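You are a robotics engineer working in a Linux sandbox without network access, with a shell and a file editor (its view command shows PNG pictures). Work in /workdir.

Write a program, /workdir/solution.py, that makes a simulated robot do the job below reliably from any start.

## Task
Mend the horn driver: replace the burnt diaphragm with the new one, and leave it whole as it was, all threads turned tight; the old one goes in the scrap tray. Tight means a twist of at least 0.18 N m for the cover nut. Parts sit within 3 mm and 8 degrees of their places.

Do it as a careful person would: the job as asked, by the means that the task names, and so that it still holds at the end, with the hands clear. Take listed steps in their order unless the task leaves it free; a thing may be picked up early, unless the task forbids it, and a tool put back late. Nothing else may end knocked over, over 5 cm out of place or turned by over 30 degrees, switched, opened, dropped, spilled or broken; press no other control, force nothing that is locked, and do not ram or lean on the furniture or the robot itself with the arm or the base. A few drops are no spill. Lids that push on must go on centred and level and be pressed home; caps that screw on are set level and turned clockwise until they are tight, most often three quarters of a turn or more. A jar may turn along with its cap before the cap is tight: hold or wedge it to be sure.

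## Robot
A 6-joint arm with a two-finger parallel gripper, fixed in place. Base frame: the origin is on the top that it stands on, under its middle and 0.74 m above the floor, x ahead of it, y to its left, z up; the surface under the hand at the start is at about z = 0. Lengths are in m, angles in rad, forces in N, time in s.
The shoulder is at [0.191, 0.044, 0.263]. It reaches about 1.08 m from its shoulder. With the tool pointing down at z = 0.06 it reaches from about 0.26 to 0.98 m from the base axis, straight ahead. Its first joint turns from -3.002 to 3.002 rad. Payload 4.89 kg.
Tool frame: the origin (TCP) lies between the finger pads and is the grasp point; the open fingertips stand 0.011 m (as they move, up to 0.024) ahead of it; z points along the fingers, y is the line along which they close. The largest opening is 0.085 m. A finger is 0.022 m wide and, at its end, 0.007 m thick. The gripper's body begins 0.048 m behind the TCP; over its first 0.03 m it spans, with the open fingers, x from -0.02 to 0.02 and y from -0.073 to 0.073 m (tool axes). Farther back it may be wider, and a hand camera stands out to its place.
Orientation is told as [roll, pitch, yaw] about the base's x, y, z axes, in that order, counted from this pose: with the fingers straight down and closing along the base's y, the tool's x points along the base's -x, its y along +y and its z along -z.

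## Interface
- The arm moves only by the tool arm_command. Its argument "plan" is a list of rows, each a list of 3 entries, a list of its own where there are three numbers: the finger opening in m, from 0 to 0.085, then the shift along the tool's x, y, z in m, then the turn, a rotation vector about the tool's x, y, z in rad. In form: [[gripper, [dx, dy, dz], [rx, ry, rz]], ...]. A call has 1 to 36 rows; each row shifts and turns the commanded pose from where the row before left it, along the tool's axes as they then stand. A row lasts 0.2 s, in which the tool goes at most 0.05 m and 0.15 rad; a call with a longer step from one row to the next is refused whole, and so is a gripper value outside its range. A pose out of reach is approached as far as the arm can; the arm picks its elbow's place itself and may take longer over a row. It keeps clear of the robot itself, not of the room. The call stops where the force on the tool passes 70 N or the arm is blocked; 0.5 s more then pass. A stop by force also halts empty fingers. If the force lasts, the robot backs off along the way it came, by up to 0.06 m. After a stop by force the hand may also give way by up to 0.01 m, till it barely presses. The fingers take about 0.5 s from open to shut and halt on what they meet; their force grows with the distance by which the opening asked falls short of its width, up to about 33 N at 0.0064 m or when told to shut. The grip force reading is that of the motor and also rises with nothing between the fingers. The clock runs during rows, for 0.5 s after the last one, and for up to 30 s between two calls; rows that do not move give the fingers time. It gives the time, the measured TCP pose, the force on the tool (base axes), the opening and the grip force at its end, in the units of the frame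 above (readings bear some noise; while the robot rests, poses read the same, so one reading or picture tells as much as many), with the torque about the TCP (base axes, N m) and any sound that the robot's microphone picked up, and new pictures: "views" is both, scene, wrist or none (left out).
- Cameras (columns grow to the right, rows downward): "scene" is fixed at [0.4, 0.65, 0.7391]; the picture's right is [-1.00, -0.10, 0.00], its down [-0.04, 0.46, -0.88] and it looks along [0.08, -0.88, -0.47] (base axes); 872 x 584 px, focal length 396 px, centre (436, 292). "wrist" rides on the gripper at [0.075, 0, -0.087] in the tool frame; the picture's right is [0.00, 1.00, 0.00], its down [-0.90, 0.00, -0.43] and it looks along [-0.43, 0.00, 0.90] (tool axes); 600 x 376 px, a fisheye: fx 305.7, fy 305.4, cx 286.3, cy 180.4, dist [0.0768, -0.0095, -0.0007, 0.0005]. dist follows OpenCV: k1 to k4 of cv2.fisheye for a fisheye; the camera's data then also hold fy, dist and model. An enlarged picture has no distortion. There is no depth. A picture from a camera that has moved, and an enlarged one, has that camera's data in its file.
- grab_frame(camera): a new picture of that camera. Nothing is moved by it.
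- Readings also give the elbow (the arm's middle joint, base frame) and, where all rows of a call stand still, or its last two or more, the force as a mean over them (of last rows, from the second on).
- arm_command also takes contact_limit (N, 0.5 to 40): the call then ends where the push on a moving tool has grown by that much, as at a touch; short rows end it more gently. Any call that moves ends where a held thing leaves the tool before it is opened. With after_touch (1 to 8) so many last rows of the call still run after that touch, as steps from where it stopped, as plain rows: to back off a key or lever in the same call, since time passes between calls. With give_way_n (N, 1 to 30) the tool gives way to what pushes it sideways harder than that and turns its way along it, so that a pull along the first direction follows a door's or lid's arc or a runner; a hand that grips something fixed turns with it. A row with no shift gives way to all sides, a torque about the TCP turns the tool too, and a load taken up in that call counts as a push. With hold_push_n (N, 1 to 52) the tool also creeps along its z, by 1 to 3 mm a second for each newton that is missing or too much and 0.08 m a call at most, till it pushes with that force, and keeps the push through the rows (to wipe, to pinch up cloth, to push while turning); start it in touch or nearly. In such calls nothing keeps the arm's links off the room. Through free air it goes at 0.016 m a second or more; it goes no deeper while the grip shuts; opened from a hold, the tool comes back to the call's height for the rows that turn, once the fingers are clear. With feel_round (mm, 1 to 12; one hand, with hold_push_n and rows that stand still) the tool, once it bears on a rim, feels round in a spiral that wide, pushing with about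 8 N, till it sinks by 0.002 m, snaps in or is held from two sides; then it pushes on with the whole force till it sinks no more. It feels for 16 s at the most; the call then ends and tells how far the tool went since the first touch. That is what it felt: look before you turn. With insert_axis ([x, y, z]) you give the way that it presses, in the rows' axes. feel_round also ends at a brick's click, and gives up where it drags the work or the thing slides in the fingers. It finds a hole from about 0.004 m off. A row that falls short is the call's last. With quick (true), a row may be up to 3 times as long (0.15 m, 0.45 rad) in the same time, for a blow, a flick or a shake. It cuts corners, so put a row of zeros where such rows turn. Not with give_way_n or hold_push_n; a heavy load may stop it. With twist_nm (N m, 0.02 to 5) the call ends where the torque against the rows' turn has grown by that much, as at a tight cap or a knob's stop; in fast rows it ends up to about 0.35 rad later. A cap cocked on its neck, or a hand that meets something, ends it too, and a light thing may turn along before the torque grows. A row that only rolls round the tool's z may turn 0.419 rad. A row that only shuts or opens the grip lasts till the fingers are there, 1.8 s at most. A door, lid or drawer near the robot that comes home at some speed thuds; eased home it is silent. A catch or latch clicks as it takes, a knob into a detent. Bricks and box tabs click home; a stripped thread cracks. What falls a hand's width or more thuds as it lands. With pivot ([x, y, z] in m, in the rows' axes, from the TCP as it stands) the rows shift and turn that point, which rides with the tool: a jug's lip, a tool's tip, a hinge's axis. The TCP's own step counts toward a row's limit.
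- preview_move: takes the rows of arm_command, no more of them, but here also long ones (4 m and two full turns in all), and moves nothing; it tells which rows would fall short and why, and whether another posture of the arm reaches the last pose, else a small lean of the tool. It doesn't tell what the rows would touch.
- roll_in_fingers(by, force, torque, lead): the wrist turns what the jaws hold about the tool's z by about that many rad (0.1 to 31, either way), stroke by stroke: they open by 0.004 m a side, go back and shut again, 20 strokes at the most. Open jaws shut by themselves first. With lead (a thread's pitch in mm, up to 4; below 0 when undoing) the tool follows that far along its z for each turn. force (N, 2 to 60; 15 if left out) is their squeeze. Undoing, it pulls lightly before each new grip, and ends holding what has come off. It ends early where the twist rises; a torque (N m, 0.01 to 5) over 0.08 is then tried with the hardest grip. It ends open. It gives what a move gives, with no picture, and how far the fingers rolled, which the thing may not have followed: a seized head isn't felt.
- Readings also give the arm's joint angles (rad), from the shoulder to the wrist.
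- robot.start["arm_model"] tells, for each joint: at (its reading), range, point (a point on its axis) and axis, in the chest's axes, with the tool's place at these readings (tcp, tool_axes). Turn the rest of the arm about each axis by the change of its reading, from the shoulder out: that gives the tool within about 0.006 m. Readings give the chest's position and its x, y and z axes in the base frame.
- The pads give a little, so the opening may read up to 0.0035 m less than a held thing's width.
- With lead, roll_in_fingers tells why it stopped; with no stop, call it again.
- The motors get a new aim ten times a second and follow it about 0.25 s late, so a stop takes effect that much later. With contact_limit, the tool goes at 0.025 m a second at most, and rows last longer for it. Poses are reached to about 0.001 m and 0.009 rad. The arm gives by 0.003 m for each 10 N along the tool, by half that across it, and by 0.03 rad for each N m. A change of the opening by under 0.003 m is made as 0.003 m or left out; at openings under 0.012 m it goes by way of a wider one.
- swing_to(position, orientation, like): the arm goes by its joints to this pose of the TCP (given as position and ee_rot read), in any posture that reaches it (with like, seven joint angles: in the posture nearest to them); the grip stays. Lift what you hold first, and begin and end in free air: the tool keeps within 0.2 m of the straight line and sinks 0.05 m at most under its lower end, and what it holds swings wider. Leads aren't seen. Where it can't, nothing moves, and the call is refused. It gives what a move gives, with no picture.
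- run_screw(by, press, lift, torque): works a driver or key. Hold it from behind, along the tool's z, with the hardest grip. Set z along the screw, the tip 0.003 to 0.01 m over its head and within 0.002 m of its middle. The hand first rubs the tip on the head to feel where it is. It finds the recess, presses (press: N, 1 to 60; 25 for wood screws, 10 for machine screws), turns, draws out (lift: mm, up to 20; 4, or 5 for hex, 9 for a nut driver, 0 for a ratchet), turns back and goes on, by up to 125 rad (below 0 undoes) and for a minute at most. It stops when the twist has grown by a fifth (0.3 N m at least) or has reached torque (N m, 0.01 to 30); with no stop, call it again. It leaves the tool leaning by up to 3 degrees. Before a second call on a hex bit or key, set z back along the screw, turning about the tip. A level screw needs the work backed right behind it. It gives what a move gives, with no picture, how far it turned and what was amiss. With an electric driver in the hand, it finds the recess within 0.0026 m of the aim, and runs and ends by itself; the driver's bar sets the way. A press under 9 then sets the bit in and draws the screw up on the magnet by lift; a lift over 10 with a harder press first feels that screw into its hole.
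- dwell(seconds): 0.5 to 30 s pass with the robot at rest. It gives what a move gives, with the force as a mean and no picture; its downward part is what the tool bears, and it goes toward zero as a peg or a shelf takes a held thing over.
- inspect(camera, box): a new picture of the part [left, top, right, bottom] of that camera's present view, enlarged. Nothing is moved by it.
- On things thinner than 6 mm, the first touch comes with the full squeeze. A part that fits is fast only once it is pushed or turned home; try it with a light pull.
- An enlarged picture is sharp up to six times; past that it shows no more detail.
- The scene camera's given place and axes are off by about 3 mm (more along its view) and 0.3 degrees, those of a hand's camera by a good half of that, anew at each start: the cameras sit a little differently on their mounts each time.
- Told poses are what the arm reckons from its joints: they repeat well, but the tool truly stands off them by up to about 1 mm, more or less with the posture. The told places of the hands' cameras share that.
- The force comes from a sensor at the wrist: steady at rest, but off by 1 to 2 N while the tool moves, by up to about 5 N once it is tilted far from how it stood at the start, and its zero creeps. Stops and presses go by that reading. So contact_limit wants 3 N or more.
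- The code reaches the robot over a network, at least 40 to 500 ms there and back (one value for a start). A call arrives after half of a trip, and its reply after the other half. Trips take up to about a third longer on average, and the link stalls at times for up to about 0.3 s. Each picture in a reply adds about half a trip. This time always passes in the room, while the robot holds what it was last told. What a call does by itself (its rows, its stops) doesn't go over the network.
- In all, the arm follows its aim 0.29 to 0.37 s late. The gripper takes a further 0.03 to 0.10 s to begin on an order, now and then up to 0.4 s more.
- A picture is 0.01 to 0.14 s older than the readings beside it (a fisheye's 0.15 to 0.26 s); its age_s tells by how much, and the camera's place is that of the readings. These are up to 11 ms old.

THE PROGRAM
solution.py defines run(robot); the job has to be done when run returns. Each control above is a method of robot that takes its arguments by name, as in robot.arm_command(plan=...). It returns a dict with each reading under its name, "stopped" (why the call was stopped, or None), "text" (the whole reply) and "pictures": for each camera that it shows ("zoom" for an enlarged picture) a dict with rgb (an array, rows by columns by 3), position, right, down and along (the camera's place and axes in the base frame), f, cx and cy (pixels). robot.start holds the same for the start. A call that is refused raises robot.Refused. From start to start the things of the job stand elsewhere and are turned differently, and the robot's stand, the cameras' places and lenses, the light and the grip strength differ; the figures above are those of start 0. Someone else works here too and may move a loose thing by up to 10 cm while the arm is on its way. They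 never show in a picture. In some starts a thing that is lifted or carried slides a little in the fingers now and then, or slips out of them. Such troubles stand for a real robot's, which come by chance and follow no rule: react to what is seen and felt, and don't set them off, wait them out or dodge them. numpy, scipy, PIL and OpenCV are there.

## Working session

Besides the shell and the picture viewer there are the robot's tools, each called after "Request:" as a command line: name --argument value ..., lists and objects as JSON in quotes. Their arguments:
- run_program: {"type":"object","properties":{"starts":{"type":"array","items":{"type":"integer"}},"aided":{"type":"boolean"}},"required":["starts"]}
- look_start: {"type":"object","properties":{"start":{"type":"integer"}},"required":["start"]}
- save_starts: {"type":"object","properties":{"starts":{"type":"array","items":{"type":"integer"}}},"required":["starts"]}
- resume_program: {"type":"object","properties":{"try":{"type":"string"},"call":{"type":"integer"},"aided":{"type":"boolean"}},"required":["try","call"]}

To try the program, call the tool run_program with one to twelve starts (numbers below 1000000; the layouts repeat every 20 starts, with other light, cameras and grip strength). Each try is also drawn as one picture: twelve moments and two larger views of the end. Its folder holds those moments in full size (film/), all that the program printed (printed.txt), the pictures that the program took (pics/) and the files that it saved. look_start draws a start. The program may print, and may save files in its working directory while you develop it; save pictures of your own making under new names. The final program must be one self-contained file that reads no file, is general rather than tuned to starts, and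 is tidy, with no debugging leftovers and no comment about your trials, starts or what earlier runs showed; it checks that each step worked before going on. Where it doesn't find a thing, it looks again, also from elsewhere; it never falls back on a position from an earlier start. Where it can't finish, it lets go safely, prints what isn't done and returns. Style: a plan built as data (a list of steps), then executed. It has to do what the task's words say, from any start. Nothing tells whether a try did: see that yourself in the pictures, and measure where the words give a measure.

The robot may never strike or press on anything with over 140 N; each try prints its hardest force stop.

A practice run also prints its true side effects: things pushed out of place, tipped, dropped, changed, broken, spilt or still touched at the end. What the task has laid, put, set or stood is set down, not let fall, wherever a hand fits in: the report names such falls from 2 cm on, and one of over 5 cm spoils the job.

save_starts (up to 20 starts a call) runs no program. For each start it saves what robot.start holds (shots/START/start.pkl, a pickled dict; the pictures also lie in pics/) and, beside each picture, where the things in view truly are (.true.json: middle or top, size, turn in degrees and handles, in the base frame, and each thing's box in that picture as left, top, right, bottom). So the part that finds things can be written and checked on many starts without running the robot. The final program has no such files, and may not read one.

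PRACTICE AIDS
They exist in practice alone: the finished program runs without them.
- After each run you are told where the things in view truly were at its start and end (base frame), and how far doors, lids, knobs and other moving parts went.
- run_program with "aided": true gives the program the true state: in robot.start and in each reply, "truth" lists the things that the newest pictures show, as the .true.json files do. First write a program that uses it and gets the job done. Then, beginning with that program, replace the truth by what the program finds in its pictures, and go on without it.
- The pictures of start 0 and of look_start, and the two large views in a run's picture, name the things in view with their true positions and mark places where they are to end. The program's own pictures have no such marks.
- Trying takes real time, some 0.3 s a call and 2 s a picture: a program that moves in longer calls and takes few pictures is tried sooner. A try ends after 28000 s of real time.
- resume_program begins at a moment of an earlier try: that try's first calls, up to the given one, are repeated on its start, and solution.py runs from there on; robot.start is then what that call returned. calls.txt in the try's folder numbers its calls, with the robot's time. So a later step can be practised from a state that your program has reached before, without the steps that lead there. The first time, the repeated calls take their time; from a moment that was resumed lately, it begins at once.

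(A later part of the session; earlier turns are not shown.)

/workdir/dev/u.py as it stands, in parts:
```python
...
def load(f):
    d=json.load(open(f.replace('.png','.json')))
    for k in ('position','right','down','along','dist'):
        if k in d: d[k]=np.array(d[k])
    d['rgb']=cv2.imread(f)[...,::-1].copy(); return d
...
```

View /tmp/g.png

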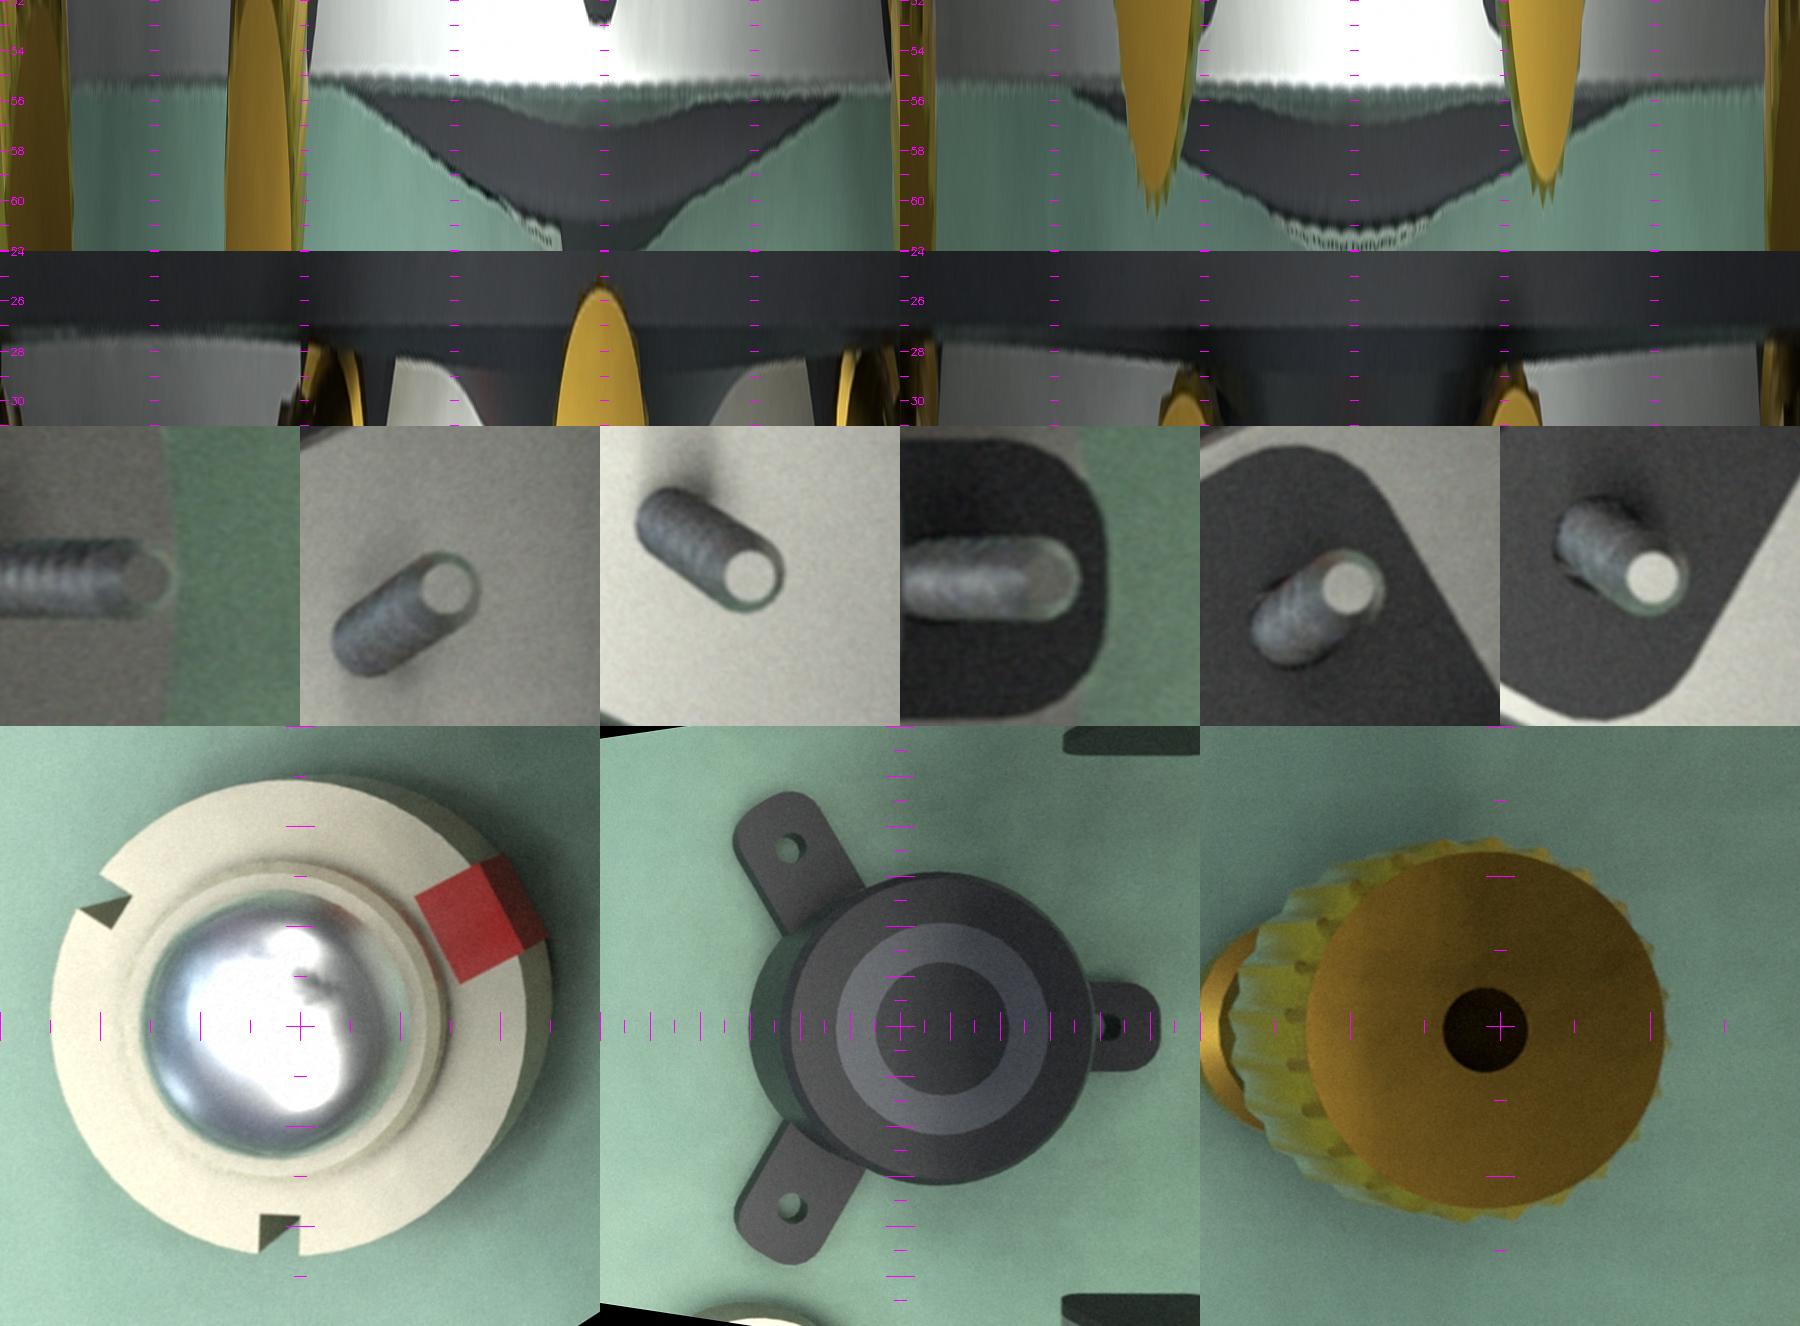

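```bash
cd /workdir; ls; ls dev runs; cat dev/lib0.py; cat dev/u.py; cat dev/m1.py
```

```text
dev
pics
runs
shots
solution.py
start0
dev:
e1.py
e2.py
e3.py
e4.py
e5.py
e6.py
lib0.py
m1.py
u.py

runs:
002_start4
003_start4
004_start4
005_start4
006_start4
007_start4
008_start1
008_start13
008_start16
008_start3
008_start8
008_start9
import numpy as np, cv2, pickle
from scipy.spatial.transform import Rotation as Rot
DOWN=np.diag([-1.,1.,-1.]); Z3=[0,0,0]
def rz(a): return Rot.from_rotvec([0,0,a]).as_matrix()
def wrap(a): return (a+np.pi)%(2*np.pi)-np.pi
def unit(a): return np.array([np.cos(a),np.sin(a)])
class Arm:
    def __init__(s,robot,grip=None):
        s.robot=robot; s.r=robot.start; s.grip=min(0.085,s.r['finger_gap']) if grip is None else grip; s.n=0; s.sync()
    def sync(s): s.cp=s.p; s.cR=s.R
    @property
    def p(s): return np.array(s.r['position'])
    @property
    def R(s): return Rot.from_euler('xyz',s.r['ee_rot']).as_matrix()@DOWN
    @property
    def yaw(s): M=s.cR@DOWN; return np.arctan2(M[1,0],M[0,0])
    @property
    def q6(s): return s.r['joint angles'][6]
    def log(s,tag,r,full=False):
        s.n+=1
        print(s.n,tag[:4],'t',r.get('time_s'),'p',r.get('position'),'rot',r.get('ee_rot'),'F',r.get('mean force',r.get('contact_force')),'T',r.get('ft_torque'),'gap',r.get('finger_gap'),'ff',r.get('finger_force'),'q6',s.q6)
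        std=('time_s','position','ee_rot','contact_force','ft_torque','finger_gap','finger_force','joint angles','elbow','chest','joints allow','mean force')
        ex=[l for l in r['text'].split('\n') if not l.startswith(std)]
        if ex: print('     ',' | '.join(ex))
    def call(s,name,**k):
        r=getattr(s.robot,name)(**k); s.r=r; s.log(name,r)
        if name!='arm_command': s.sync()
        return r
    def cmd(s,plan,**k):
        k.setdefault('views','none'); s.grip=plan[-1][0]
        D=np.diff(np.round(np.cumsum([Z3]+[list(r[1]) for r in plan],0),4),axis=0).round(4)
        V=np.diff(np.round(np.cumsum([Z3]+[list(r[2]) for r in plan],0),3),axis=0).round(3)
        plan=[[round(float(r[0]),4),[float(x) for x in d],[float(x) for x in v]] for r,d,v in zip(plan,D,V)]
        r=s.call('arm_command',plan=plan,**k)
        for g,d,v in plan: s.cp=s.cp+s.cR@d; s.cR=s.cR@Rot.from_rotvec(v).as_matrix()
        if r['stopped'] or 'hold_push_n' in k or 'give_way_n' in k: s.sync()
        return r
    def move(s,p=None,yaw=None,grip=None,step=0.045,R=None,still=1,**k):
        R0=s.cR; p0=s.cp
        p=p0 if p is None else np.array(p,float); g=s.grip if grip is None else grip
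        if R is None:
            yaw=s.yaw if yaw is None else yaw
            q6=s.q6+wrap(np.arctan2(p[1],p[0])-np.arctan2(p0[1],p0[0]))
            d=wrap(yaw-s.yaw)
            if q6-d>3.0: d+=2*np.pi
            if q6-d<-3.0: d-=2*np.pi
            tilt=Rot.from_matrix(rz(s.yaw)@DOWN@R0.T).as_rotvec()
            f=lambda t: rz(d*t)@Rot.from_rotvec(tilt*t).as_matrix()@R0; ang=abs(d)+np.linalg.norm(tilt)
        else:
            v=Rot.from_matrix(R@R0.T).as_rotvec(); f=lambda t: Rot.from_rotvec(v*t).as_matrix()@R0; ang=np.linalg.norm(v)
        n=int(max(1,np.ceil(np.linalg.norm(p-p0)/step),np.ceil(ang/0.14)))
        rows=[]
        for i in range(n):
            A=f(i/n);B=f((i+1)/n)
            rows.append([g,list(A.T@(p-p0)/n),list(Rot.from_matrix(A.T@B).as_rotvec())])
        rows+=[[g,[0,0,0],[0,0,0]]]*still
        while len(rows)>36:
            s.cmd(rows[:34]); rows=rows[34:]
        return s.cmd(rows,**k)
    def up(s,dz,**k): return s.move(s.cp+[0,0,dz],**k)
    def touch(s,dz,lim=4,**k):
        return s.move(s.cp-[0,0,dz],step=0.002,contact_limit=lim,**k)
    def set(s,g,n=2,**k): return s.cmd([[g,[0,0,0],[0,0,0]]]*n,**k)
    def zoom(s,box,cam='wrist'):
        r=s.robot.inspect(camera=cam,box=[int(b) for b in box]); s.n+=1; print(s.n,'zoom'); return r['pictures']['zoom']
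    def grab(s,cam='wrist',show=None):
        r=s.robot.grab_frame(camera=cam); s.n+=1; s.last=r; print(s.n,'grab')
        if show:
            for t in r['truth']:
                if any(w in t['name'] for w in show): print('     ',t['name'],t.get('centre'),t['size'],'yaw',t['yaw'],'tilt',t.get('tilt'),t.get('foot_top_z'))
        return r['pictures'][cam]
def project(pic,P):
    P=np.atleast_2d(P)-pic['position']
    x,y,z=P@pic['right'],P@pic['down'],P@pic['along']
    if pic.get('model')=='fisheye':
        r=np.hypot(x,y)+1e-12; t=np.arctan2(r,z); k=pic['dist']
        d=t*(1+k[0]*t**2+k[1]*t**4+k[2]*t**6+k[3]*t**8)/r
        return np.c_[pic['cx']+pic['f']*x*d,pic['cy']+pic['fy']*y*d]
    return np.c_[pic['cx']+pic['f']*x/z,pic['cy']+pic['f']*y/z]
def zoom_at(a,pic,P,half,cam='wrist'):
    u,v=project(pic,P)[0]; h,w=pic['rgb'].shape[:2]
    return a.zoom([max(0,u-half),max(0,v-half),min(w,u+half),min(h,v+half)],cam)
def truth(r,name): return [t for t in r['truth'] if t['name']==name]
def roll(g,ang,dz=0.):
    n=int(max(1,np.ceil(abs(ang)/0.415)))
    return [[g,[0,0,dz/n],[0,0,ang/n]]]*n
def still(g,n=1): return [[g,Z3,Z3]]*n

def tip(g): return 0.024-0.0572+np.sqrt(0.0572**2-(g/2-0.005)**2)
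def unscrew(a,pitch=0.0008):
    for i in range(10):
        rows=(still(0.035) if i else [])+roll(0.035,2.98-a.q6)+still(0.035)+still(0,1)+roll(0,-5.96,-pitch*5.96/6.283)
        a.cmd(rows+still(0,1))
        if i>=6:
            a.cmd([[0,[0,0,-0.002],Z3]]+still(0,3))
            if a.r['mean force'][2]>-3: return
            a.cmd([[0,[0,0,0.002],Z3]]+still(0,1))
def screw(a,pitch=0.0008):
    for i in range(10):
        a.cmd(still(0.035)+roll(0.035,-2.98-a.q6)+still(0.035)+still(0,1))
        r=a.cmd(roll(0,5.96,pitch*5.96/6.283)+still(0,1),twist_nm=0.15)
        if r['stopped']: break
    a.cmd(still(0,3))
def snap(a,P,half=70,show=None):
    pic=a.grab(show=show); zoom_at(a,pic,P,half)
import json,cv2,numpy as np,glob
from lib0 import *
def load(f):
    d=json.load(open(f.replace('.png','.json')))
    for k in ('position','right','down','along','dist'):
        if k in d: d[k]=np.array(d[k])
    d['rgb']=cv2.imread(f)[...,::-1].copy(); return d
def ortho(pic,c,z,half,res):
    n=int(round(2*half/res)); g=(np.arange(n)-(n-1)/2)*res
    X,Y=np.meshgrid(c[0]+g,c[1]-g)
    uv=project(pic,np.c_[X.ravel(),Y.ravel(),np.full(X.size,z)]).astype(np.float32).reshape(n,n,2)
    return cv2.remap(pic['rgb'],uv[...,0]-0.5,uv[...,1]-0.5,cv2.INTER_CUBIC)
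def ticks(im,half,step=0.005):
    im=im.copy();n=im.shape[0]
    for k in range(-int(half/step),int(half/step)+1):
        x=int(round((n-1)/2+k*step*n/(2*half)))
        L=14 if k%2==0 else 6
        cv2.line(im,(x,n//2-L),(x,n//2+L),(255,0,255),1);cv2.line(im,(n//2-L,x),(n//2+L,x),(255,0,255),1)
    return im
from u import *
from scipy.optimize import least_squares
def cam(pic,m):
    A=np.array([pic['right'],pic['down'],pic['along']]); U,_,V=np.linalg.svd(A); A=U@V
    q=dict(pic); q['position']=pic['position']+A.T@m[:3]; B=Rot.from_rotvec(m[3:]).as_matrix()@A
    q['right'],q['down'],q['along']=B; return q
def circ(c,r,z,n=90,a0=0,a1=2*np.pi):
    a=np.linspace(a0,a1,n,endpoint=False); e=np.c_[np.cos(a),np.sin(a),0*a]
    return np.array([c[0],c[1],z])+r*e,e
def edges(pic,P,e,w):
    if 'f32' not in pic: pic['f32']=cv2.GaussianBlur(pic['rgb'].astype(np.float32),(0,0),1.0)
    u=project(pic,P); t=project(pic,P+np.cross([0,0,1],e)*1e-4)-u; s=np.linalg.norm(t,axis=1).mean()/1e-4
    n=np.c_[t[:,1],-t[:,0]]; n/=np.linalg.norm(n,axis=1)[:,None]
    k=np.arange(-w*s-1,w*s+1.01,0.5); q=(u[:,None]+k[None,:,None]*n[:,None]-0.5).astype(np.float32)
    pr=cv2.remap(pic['f32'],q[...,0],q[...,1],cv2.INTER_LINEAR,borderMode=cv2.BORDER_REPLICATE)
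    g=np.linalg.norm(pr[:,2:]-pr[:,:-2],axis=2); k=k[1:-1]; i=g.argmax(1); ok=(i>0)&(i<len(k)-1)&(g.max(1)>2); i=i.clip(1,len(k)-2); j=np.arange(len(i))
    d=0.5*(g[j,i-1]-g[j,i+1])/(g[j,i-1]-2*g[j,i]+g[j,i+1]-1e-9)
    return u+(k[i]+0.5*d.clip(-1,1))[:,None]*n,n,ok,s
def solve(obs,par,free,ws=(0.0025,0.0015,0.0008,0.0005,0.0004)):
    # obs: list of (pic, fn(par)->(c,r,z))
    names=list(free)
    for w in ws:
        M=lambda p:np.array([p['m%d'%i] for i in range(6)])
        data=[]
        for pic,fn in obs:
            q=cam(pic,M(par)); P,e=circ(*fn(par)); data.append(edges(q,P,e,w)); pic['f32']=q['f32']
        def res(x):
            p=dict(par); p.update(zip(names,x)); out=[]
            for (pic,fn),(u,n,ok,s) in zip(obs,data):
                out.append((((project(cam(pic,M(p)),circ(*fn(p))[0])-u)*n).sum(1)/s*1000)*ok)
            return np.concatenate(out+[M(p)*100*0.3])
        r=least_squares(res,[par[n] for n in names],loss='cauchy',f_scale=w*150,x_scale=1e-3); par.update(zip(names,r.x))
    e=r.fun[:-6].reshape(len(obs),-1); ok=np.array([d[2] for d in data])
    return par,np.round(((abs(e)<0.12)&ok).mean(1),2)
if __name__=='__main__':
  for run,c,Y in (('006_start4',(.24,-.6),0),('008_start1',(.6,-.14),-90),('008_start8',(.24,-.55),0),('008_start9',(.19,-.55),0),('008_start13',(.488,-.148),45),('008_start16',(.14,.6),0)):
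    fs=sorted(glob.glob(f'../runs/{run}/pics/*zoom.png')); fs=fs[:3] if '006' in run else fs[1:4]
    par=dict(x=c[0],y=c[1],Y=np.radians(Y),rs=.042,rh=.00265,rd=.0045,dd=.04,zd=.04,rp=.055,zp=.04,g1=.0115,g2=.0188,zg=.064,rc=.0275,zc=.064,zn=.076,rn=.0125,**{'m%d'%i:0. for i in range(6)})
    C=lambda p:np.array([p['x'],p['y']])
    obs=[]
    for f in fs:
        pic=load(f)
        for k in range(3): obs.append((pic,lambda p,k=k:(C(p)+p['rs']*unit(p['Y']+k*2*np.pi/3),p['rh'],p['zn'])))
        obs+=[(pic,lambda p:(C(p)-p['dd']*unit(p['Y']),p['rd'],p['zd'])),(pic,lambda p:(C(p),p['g1'],p['zg'])),(pic,lambda p:(C(p),p['g2'],p['zg']))]
    ms=['m%d'%i for i in range(6)]
    par,q=solve(obs,par,['x','y','Y']+ms)
    for f in fs:
        pic=load(f); obs+=[(pic,lambda p:(C(p),p['rp'],p['zp'])),(pic,lambda p:(C(p),p['rc'],p['zc'])),(pic,lambda p:(C(p)+p['rs']*unit(p['Y']),p['rn'],p['zn']))]
    par,q=solve(obs,par,[k for k in par if k not in('zn',)],(0.0008,0.0005,0.0004,0.0003))
    print(run,' '.join(f'{k}={v*1000:.2f}' for k,v in par.items())); print(q[:6],q[-9:])
```

View /workdir/start0/pics/000_scene.png

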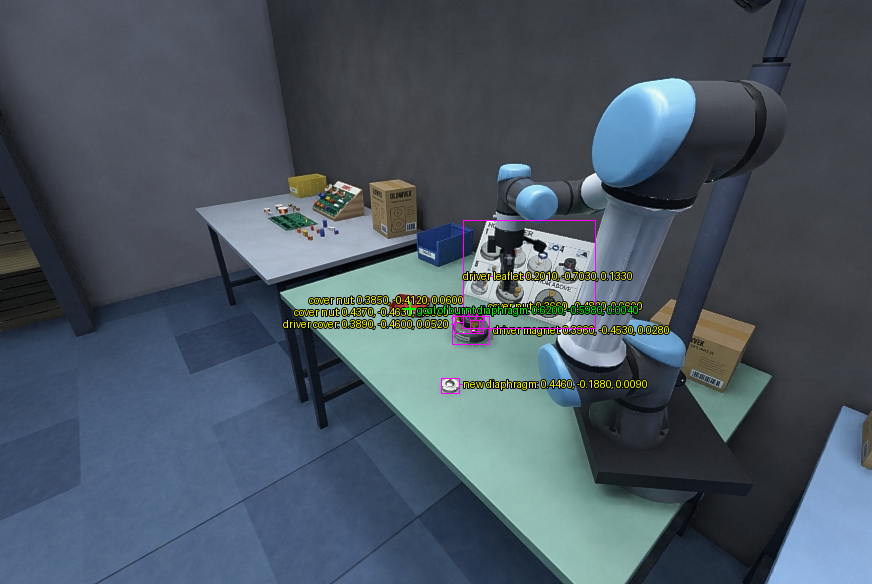

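```bash
cd /workdir; cat /tmp/grid.py; cat dev/e4.py dev/e5.py dev/e6.py | head -150; ls runs/006_start4/pics/*.png | xargs -n1 basename | tr '\n' ' '; echo; ls runs/007_start4/pics/*.png | xargs -n1 basename | tr '\n' ' '; echo;  ls runs/008_start1/pics/*.png | xargs -n1 basename | tr '\n' ' '
```

```text
import sys,cv2,numpy as np
out=sys.argv[1];n=int(sys.argv[2]);w=int(sys.argv[3]);fs=sys.argv[4:]
L=[]
for f in fs:
    im=cv2.imread(f);h=int(w*0.67)
    s=min(w/im.shape[1],h/im.shape[0]);im=cv2.resize(im,None,fx=s,fy=s,interpolation=cv2.INTER_AREA if s<1 else cv2.INTER_CUBIC)
    c=np.zeros((h,w,3),np.uint8);c[:im.shape[0],:im.shape[1]]=im[:h,:w]
    cv2.putText(c,'/'.join(f.split('/')[-3:])[-40:],(3,14),0,0.45,(0,255,255),1);L.append(c)
while len(L)%n:L.append(np.zeros_like(L[0]))
cv2.imwrite(out,np.vstack([np.hstack(L[i:i+n]) for i in range(0,len(L),n)]))
ALL=['a','e','i','o']
def run(robot):
    a=Arm(robot)
    m=truth(robot.start,'driver magnet')[0]; c=np.array(m['centre'][:2]); psi=np.radians(m['yaw']); Y=psi+np.pi/2
    tray=np.array(truth(robot.start,'scrap')[0]['top'][:2])
    a.move([*c,0.34],Y); a.grab()
    for dy,z in ((-2,0.15),(1.2,0.13),(0,0.16)):
        a.move([*c,z],Y+dy,still=2); snap(a,[*c,0.06],90)
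    spots=[np.array(s) for s in ([0.12,-0.52],[0.10,-0.60],[0.12,-0.68],[0.24,-0.735],[0.34,-0.70])]
    studs=[c+0.042*unit(Y+k*2*np.pi/3) for k in range(3)]
    for s,sp in zip(studs,spots):
        a.move([*s,0.13],grip=0.035); a.move([*s,0.09],step=0.02,still=0)
        unscrew(a)
        a.up(0.04,still=0); a.move([*sp,0.13],Y,still=0); a.move([*sp,0.053],still=0); a.touch(0.012); a.set(0.04,1); a.up(0.05,still=2); snap(a,[*sp,0.03],40,['nut']); a.up(0.03,still=0)
    a.move([*c,0.13],Y,grip=0.066,still=2); snap(a,[*c,0.05],90,['magnet','cover'])
    a.move([*c,0.050+tip(0.055)],step=0.02); a.set(0); snap(a,[*c,0.05],130)
    a.up(0.02,step=0.005); a.up(0.04,still=2); snap(a,a.p-[0,0,0.02],130,ALL)
    sp=spots[3]; a.move([*sp,0.13],still=0); a.move([*sp,0.036],still=0); a.touch(0.012); a.set(0.066,1); a.up(0.06,still=2); snap(a,[*sp,0.01],100,['cover']); a.up(0.04)
    a.move([*c,0.12],Y,grip=0.06,still=2); snap(a,[*c,0.05],90,ALL)
    known=('new diaphragm','burnt diaphragm','driver cover','cover nut','scrap','scrap tray','driver magnet','driver leaflet','parts bin')
    ring=[t for t in a.last['truth'] if t['name'] not in known and np.linalg.norm(np.array(t['centre'][:2])-c)<0.01]
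    ring=max(ring,key=lambda t:t['foot_top_z'][0]); w=ring['size'][0]; z0=ring['foot_top_z'][0]; print(ring)
    a.move([*c,z0+0.0015+tip(w)],step=0.02); a.set(w-0.003,3); snap(a,[*c,0.05],110)
    a.up(0.02,step=0.005); a.up(0.03,still=2); snap(a,a.p-[0,0,0.02],110,[ring['name']])
    sp=spots[4]; a.move([*sp,0.12],still=0); a.move([*sp,0.028],still=0); a.touch(0.010); a.set(0.06,1); a.up(0.06,still=2); snap(a,[*sp,0.01],80,[ring['name']]); a.up(0.04)
    a.move([*c,0.12],Y,grip=0.06,still=2); snap(a,[*c,0.05],90,['diaph'])
    a.move([*c,0.042+tip(0.048)],step=0.02); a.set(0.044,3); snap(a,[*c,0.05],110)
    a.up(0.02,step=0.005); a.up(0.04,still=2); snap(a,a.p-[0,0,0.02],110,['diaph'])
    a.move([*tray,0.12],still=2); a.grab(); a.move([*tray,0.034],still=0); a.touch(0.014); a.set(0.058,1); a.up(0.09,still=2); snap(a,[*tray,0.01],80,['diaph'])
    a.move([*c,0.12],Y,still=2); snap(a,[*c,0.04],90,['magnet']); zoom_at(a,a.last['pictures']['wrist'],[*c,0.04],45)
    a.move([*c,0.2],Y); a.grab(show=['diaph'])
    t=truth(a.last,'new diaphragm')[0]; d=np.array(t['centre'][:2]); yd=np.radians(t['yaw'])+np.pi/2
    a.move([*d,0.08],yd,grip=0.06,still=2); snap(a,[*d,0.01],70,['diaph'])
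    a.move([*d,0.002+tip(0.048)],step=0.02); a.set(0.044,3); a.up(0.10,still=2); snap(a,a.p-[0,0,0.02],110,['diaph'])
    a.move([*c,0.12],Y,still=2); snap(a,[*c,0.06],110,['diaph','magnet'])
    a.move([*c,0.076],still=2); snap(a,[*c,0.05],100)
    a.touch(0.018); snap(a,[*c,0.05],100,['diaph'])
    a.set(0.058,1); a.up(0.05,still=2); snap(a,[*c,0.05],70,['diaph'])
def hover(a,p,yaw=None,**k):
    a.move(p,yaw,**k)
    for i in range(2):
        e=np.array(p)-a.p
        if np.hypot(*e[:2])<0.0006: break
        a.cp=a.cp-e; a.move(p)
def run(robot):
    a=Arm(robot); c=np.array([0.240,-0.600]); Y=0
    spots=[np.array(s) for s in ([0.12,-0.52],[0.10,-0.60],[0.12,-0.68],[0.24,-0.735],[0.34,-0.70])]
    studs=[c+0.042*unit(Y+k*2*np.pi/3) for k in range(3)]
    sp=spots[4]; hover(a,[*sp,0.12],Y,grip=0.06); a.move([*sp,0.0225],still=0); a.set(0,1); a.up(0.1,still=0)
    hover(a,[*c,0.10],Y); a.move([*c,0.08],still=0); a.touch(0.012); a.grab(show=['ring']); a.set(0.06,1); a.up(0.05,still=2); snap(a,[*c,0.05],70,['ring'])
    sp=spots[3]; hover(a,[*sp,0.12],Y,grip=0.066); a.move([*sp,0.0295],still=0); a.set(0,1); a.up(0.1,still=0)
    hover(a,[*c,0.10],Y); snap(a,[*c,0.06],130,['driver cover']); a.move([*c,0.093],still=0); a.touch(0.028); snap(a,[*c,0.06],130,['driver cover']); a.set(0.066,1); a.up(0.05,still=2); snap(a,[*c,0.05],90,['driver cover'])
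    for k,(s,sp) in enumerate(zip(studs,spots)):
        hover(a,[*sp,0.12],Y,grip=0.04); a.move([*sp,0.0455],still=0); a.set(0,1); a.up(0.085,still=0)
        s=s+[0.001*k,0]
        hover(a,[*s,0.13],Y); hover(a,[*s,0.105],Y); snap(a,[*s,0.07],60,['nut'])
        a.touch(0.014); a.grab(show=['nut'])
        if a.p[2]>0.098:
            a.cmd(still(0,10),hold_push_n=8,feel_round=4); a.grab(show=['nut'])
        if k==0: screw(a)
        else:
            a.cmd(roll(0,3,0.0004)+still(0,2))
        a.grab(show=['nut','magnet'])
        if k==0:
            for i in range(4): a.cmd([[0,Z3,[0,0,0.02]]]+still(0,3))
            a.grab(show=['nut','magnet'])
        a.set(0.036,1); a.up(0.04); a.grab(show=['nut'])
def run(robot):
    a=Arm(robot)
    t=[t for t in robot.start['truth'] if t['name']=='driver cover'][0]; psi=np.radians(t['yaw']); Y=psi+np.pi/2
    c=np.array(t['centre'][:2])-0.01*unit(Y)
    if a.p[2]<0.34: a.move([*a.p[:2],0.34],still=0)
    a.move([*c,0.34],Y,still=2); pic=a.grab(); zoom_at(a,pic,[*c,0.05],45)
    a.move([*c,0.34],Y+np.pi,still=2); a.grab()
    for dy,z in ((2.1,0.16),(1.0,0.12),(0,0.16)):
        a.move([*c,z],Y+dy,still=2); snap(a,[*c,0.05],115 if z<0.13 else 95)
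    t=truth(robot.start,'new diaphragm')[0]; d=np.array(t['centre'][:2])
    a.move([*d,0.12],still=2); snap(a,[*d,0.01],50)
000_scene.png 000_wrist.png 002_wrist.png 005_wrist.png 006_zoom.png 009_wrist.png 010_zoom.png 012_wrist.png 013_zoom.png 040_wrist.png 041_zoom.png 067_wrist.png 068_zoom.png 090_wrist.png 092_zoom.png 095_wrist.png 096_zoom.png 099_wrist.png 100_zoom.png 103_wrist.png 104_zoom.png 111_wrist.png 112_zoom.png 115_wrist.png 116_zoom.png 120_wrist.png 121_zoom.png 124_wrist.png 125_zoom.png 131_wrist.png 132_zoom.png 136_wrist.png 137_zoom.png 140_wrist.png 141_zoom.png 144_wrist.png 145_zoom.png 147_wrist.png 153_wrist.png 154_zoom.png 156_wrist.png 157_zoom.png 158_zoom.png 160_wrist.png 162_wrist.png 163_zoom.png 168_wrist.png 169_zoom.png 171_wrist.png 172_zoom.png 174_wrist.png 175_zoom.png 177_wrist.png 178_zoom.png 182_wrist.png 183_zoom.png 
184_zoom.png 192_wrist.png 195_wrist.png 196_zoom.png 203_wrist.png 204_zoom.png 207_wrist.png 208_zoom.png 211_wrist.png 212_zoom.png 220_wrist.png 221_zoom.png 223_wrist.png 242_wrist.png 247_wrist.png 250_wrist.png 262_wrist.png 263_zoom.png 265_wrist.png 267_wrist.png 270_wrist.png 280_wrist.png 281_zoom.png 283_wrist.png 285_wrist.png 287_wrist.png 290_wrist.png 
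000_scene.png 000_wrist.png 003_wrist.png 004_zoom.png 007_wrist.png 009_wrist.png 010_zoom.png 013_wrist.png 014_zoom.png 016_wrist.png 017_zoom.png 019_wrist.png 020_zoom.png 
```

```bash
cd /workdir; P=runs/006_start4/pics; python3 /tmp/grid.py /tmp/g1.png 4 400 $P/092_zoom.png $P/096_zoom.png $P/100_zoom.png $P/112_zoom.png $P/116_zoom.png $P/121_zoom.png $P/132_zoom.png $P/137_zoom.png $P/154_zoom.png $P/157_zoom.png $P/163_zoom.png $P/169_zoom.png $P/175_zoom.png $P/178_zoom.png $P/183_zoom.png $P/141_zoom.png
```

```text
(no output)
```

View /tmp/g1.png

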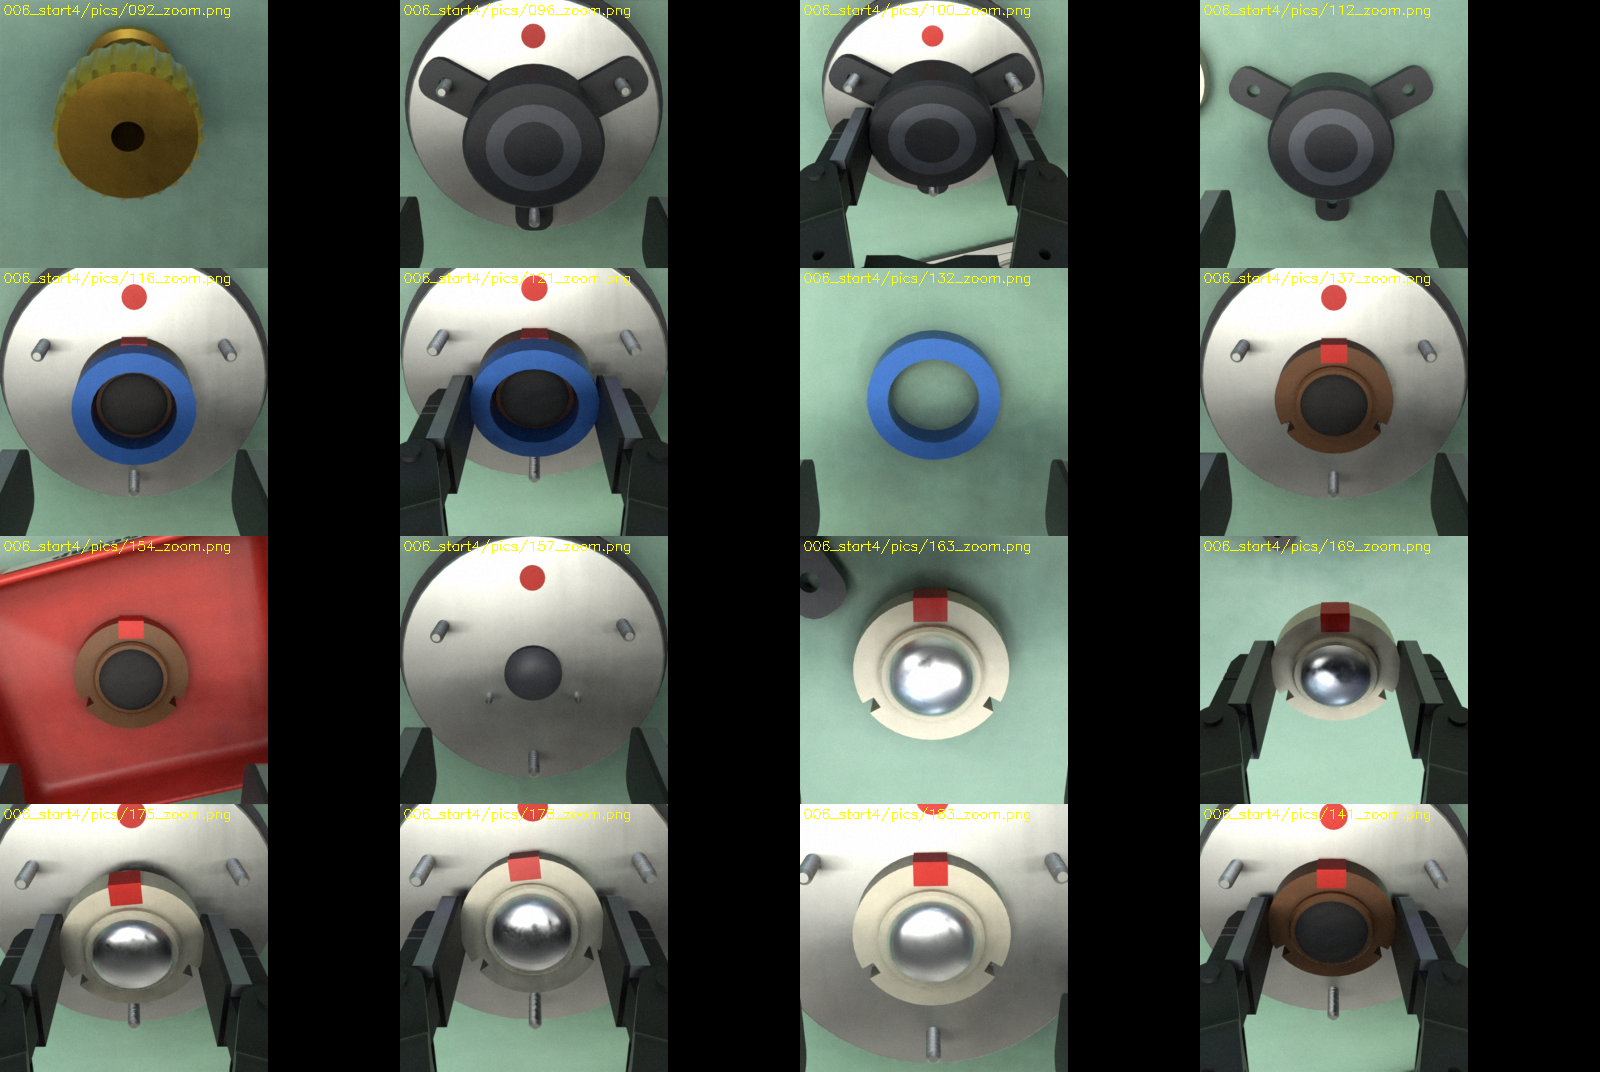

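```bash
cd /workdir; sed -i 's/h=int(w\*0.67)/h=int(w*float(__import__("os").environ.get("AR",0.67)))/' /tmp/grid.py; python3 /tmp/grid.py /tmp/g2.png 3 560 runs/008_start{1,3,8}/pics/00[3-4]_wrist.png runs/008_start{9,13,16}/pics/00[3-4]_wrist.png runs/006_start4/pics/{099,120,207,220,147,160}_wrist.png
```

```text
[ WARN:0@0.019] global loadsave.cpp:275 findDecoder imread_('runs/008_start3/pics/00[3-4]_wrist.png'): can't open/read file: check file path/integrity
Traceback (most recent call last):
  File "/tmp/grid.py", line 6, in <module>
    s=min(w/im.shape[1],h/im.shape[0]);im=cv2.resize(im,None,fx=s,fy=s,interpolation=cv2.INTER_AREA if s<1 else cv2.INTER_CUBIC)
            ^^^^^^^^
AttributeError: 'NoneType' object has no attribute 'shape'
```

```bash
cd /workdir; for s in 3 8 9 13 16; do ls runs/008_start$s/pics/*.png | xargs -n1 basename | tr '\n' ' '; echo; done; python3 /tmp/grid.py /tmp/g2.png 3 560 $(for s in 1 3 8 9 13 16; do ls runs/008_start$s/pics/*wrist.png | sed -n 2p; done) runs/006_start4/pics/{099,120,207,220,147,160}_wrist.png; python3 - <<'E'
import json,glob
import numpy as np
for s in range(20):
    T=json.load(open(glob.glob(f'/workdir/shots/{s}/pics/*scene.true.json')[0]))
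    T=T if isinstance(T,list) else T.get('things',T)
    d={t['name']:t for t in T}
    def g(n):
        t=d.get(n)
        if not t: return '-'
        c=t.get('centre',t.get('top')); return '(%.2f,%.2f|%d)'%(c[0],c[1],t.get('yaw',0))
    print(s,'cov',g('driver cover'),'new',g('new diaphragm'),'tray',g('scrap tray'),'leaf',g('driver leaflet'))
E
```

```text
000_scene.png 000_wrist.png 002_wrist.png 003_zoom.png 006_wrist.png 008_wrist.png 
000_scene.png 000_wrist.png 003_wrist.png 004_zoom.png 007_wrist.png 009_wrist.png 010_zoom.png 014_wrist.png 015_zoom.png 018_wrist.png 019_zoom.png 021_wrist.png 022_zoom.png 
000_scene.png 000_wrist.png 003_wrist.png 004_zoom.png 007_wrist.png 009_wrist.png 010_zoom.png 014_wrist.png 015_zoom.png 018_wrist.png 019_zoom.png 021_wrist.png 022_zoom.png 
000_scene.png 000_wrist.png 002_wrist.png 003_zoom.png 006_wrist.png 008_wrist.png 009_zoom.png 013_wrist.png 014_zoom.png 016_wrist.png 017_zoom.png 020_wrist.png 021_zoom.png 
000_scene.png 000_wrist.png 002_wrist.png 003_zoom.png 006_wrist.png 008_wrist.png 009_zoom.png 012_wrist.png 013_zoom.png 015_wrist.png 016_zoom.png 019_wrist.png 020_zoom.png 
0 cov (0.39,-0.46|135) new (0.45,-0.19|-1) tray - leaf (0.20,-0.70|148)
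1 cov (0.60,-0.15|-180) new (0.59,-0.27|87) tray - leaf (0.53,-0.45|170)
2 cov (0.46,-0.39|135) new (0.56,-0.48|-5) tray - leaf -
3 cov (0.20,-0.60|-90) new (0.31,-0.51|-95) tray - leaf -
4 cov (0.25,-0.60|-90) new (0.21,-0.82|117) tray (0.18,-0.41|-76) leaf (0.54,-0.65|-70)
5 cov (0.60,-0.25|180) new (0.52,-0.37|-63) tray - leaf -
6 cov (0.25,-0.50|-90) new (0.09,-0.75|158) tray (0.19,-0.26|-68) leaf (0.54,-0.61|-78)
7 cov (0.20,-0.55|-90) new (0.18,-0.77|-65) tray (0.22,-0.30|-88) leaf (0.53,-0.53|-84)
8 cov (0.25,-0.55|-90) new (0.37,-0.53|-36) tray (0.20,-0.30|-102) leaf (0.57,-0.47|-106)
9 cov (0.20,-0.55|-90) new (0.01,-0.59|4) tray (0.29,-0.26|-115) leaf (0.52,-0.41|-99)
10 cov (0.25,-0.45|-90) new (0.22,-0.58|73) tray (0.30,-0.26|-70) leaf (0.58,-0.39|-84)
11 cov (0.15,-0.55|-90) new (0.13,-0.70|174) tray (0.17,-0.29|-60) leaf (0.46,-0.53|-76)
12 cov (0.25,-0.53|135) new (0.28,-0.64|121) tray (0.48,-0.75|135) leaf (-0.04,-0.67|149)
13 cov (0.49,-0.14|-45) new (0.33,-0.30|27) tray - leaf -
14 cov (0.60,-0.25|-180) new (0.47,-0.26|-114) tray - leaf -
15 cov (0.20,-0.60|-90) new (0.19,-0.83|22) tray - leaf -
16 cov (0.15,0.60|-90) new (0.25,0.58|-69) tray - leaf -
17 cov (0.25,-0.55|-90) new (0.31,-0.70|1) tray - leaf -
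18 cov (0.20,-0.50|-90) new (0.19,-0.31|-85) tray - leaf -
19 cov (0.25,-0.45|-90) new (0.13,-0.31|-108) tray - leaf -[ WARN:0@0.094] global loadsave.cpp:275 findDecoder imread_('runs/006_start4/pics/207_wrist.png'): can't open/read file: check file path/integrity
Traceback (most recent call last):
  File "/tmp/grid.py", line 6, in <module>
    s=min(w/im.shape[1],h/im.shape[0]);im=cv2.resize(im,None,fx=s,fy=s,interpolation=cv2.INTER_AREA if s<1 else cv2.INTER_CUBIC)
            ^^^^^^^^
AttributeError: 'NoneType' object has no attribute 'shape'
```

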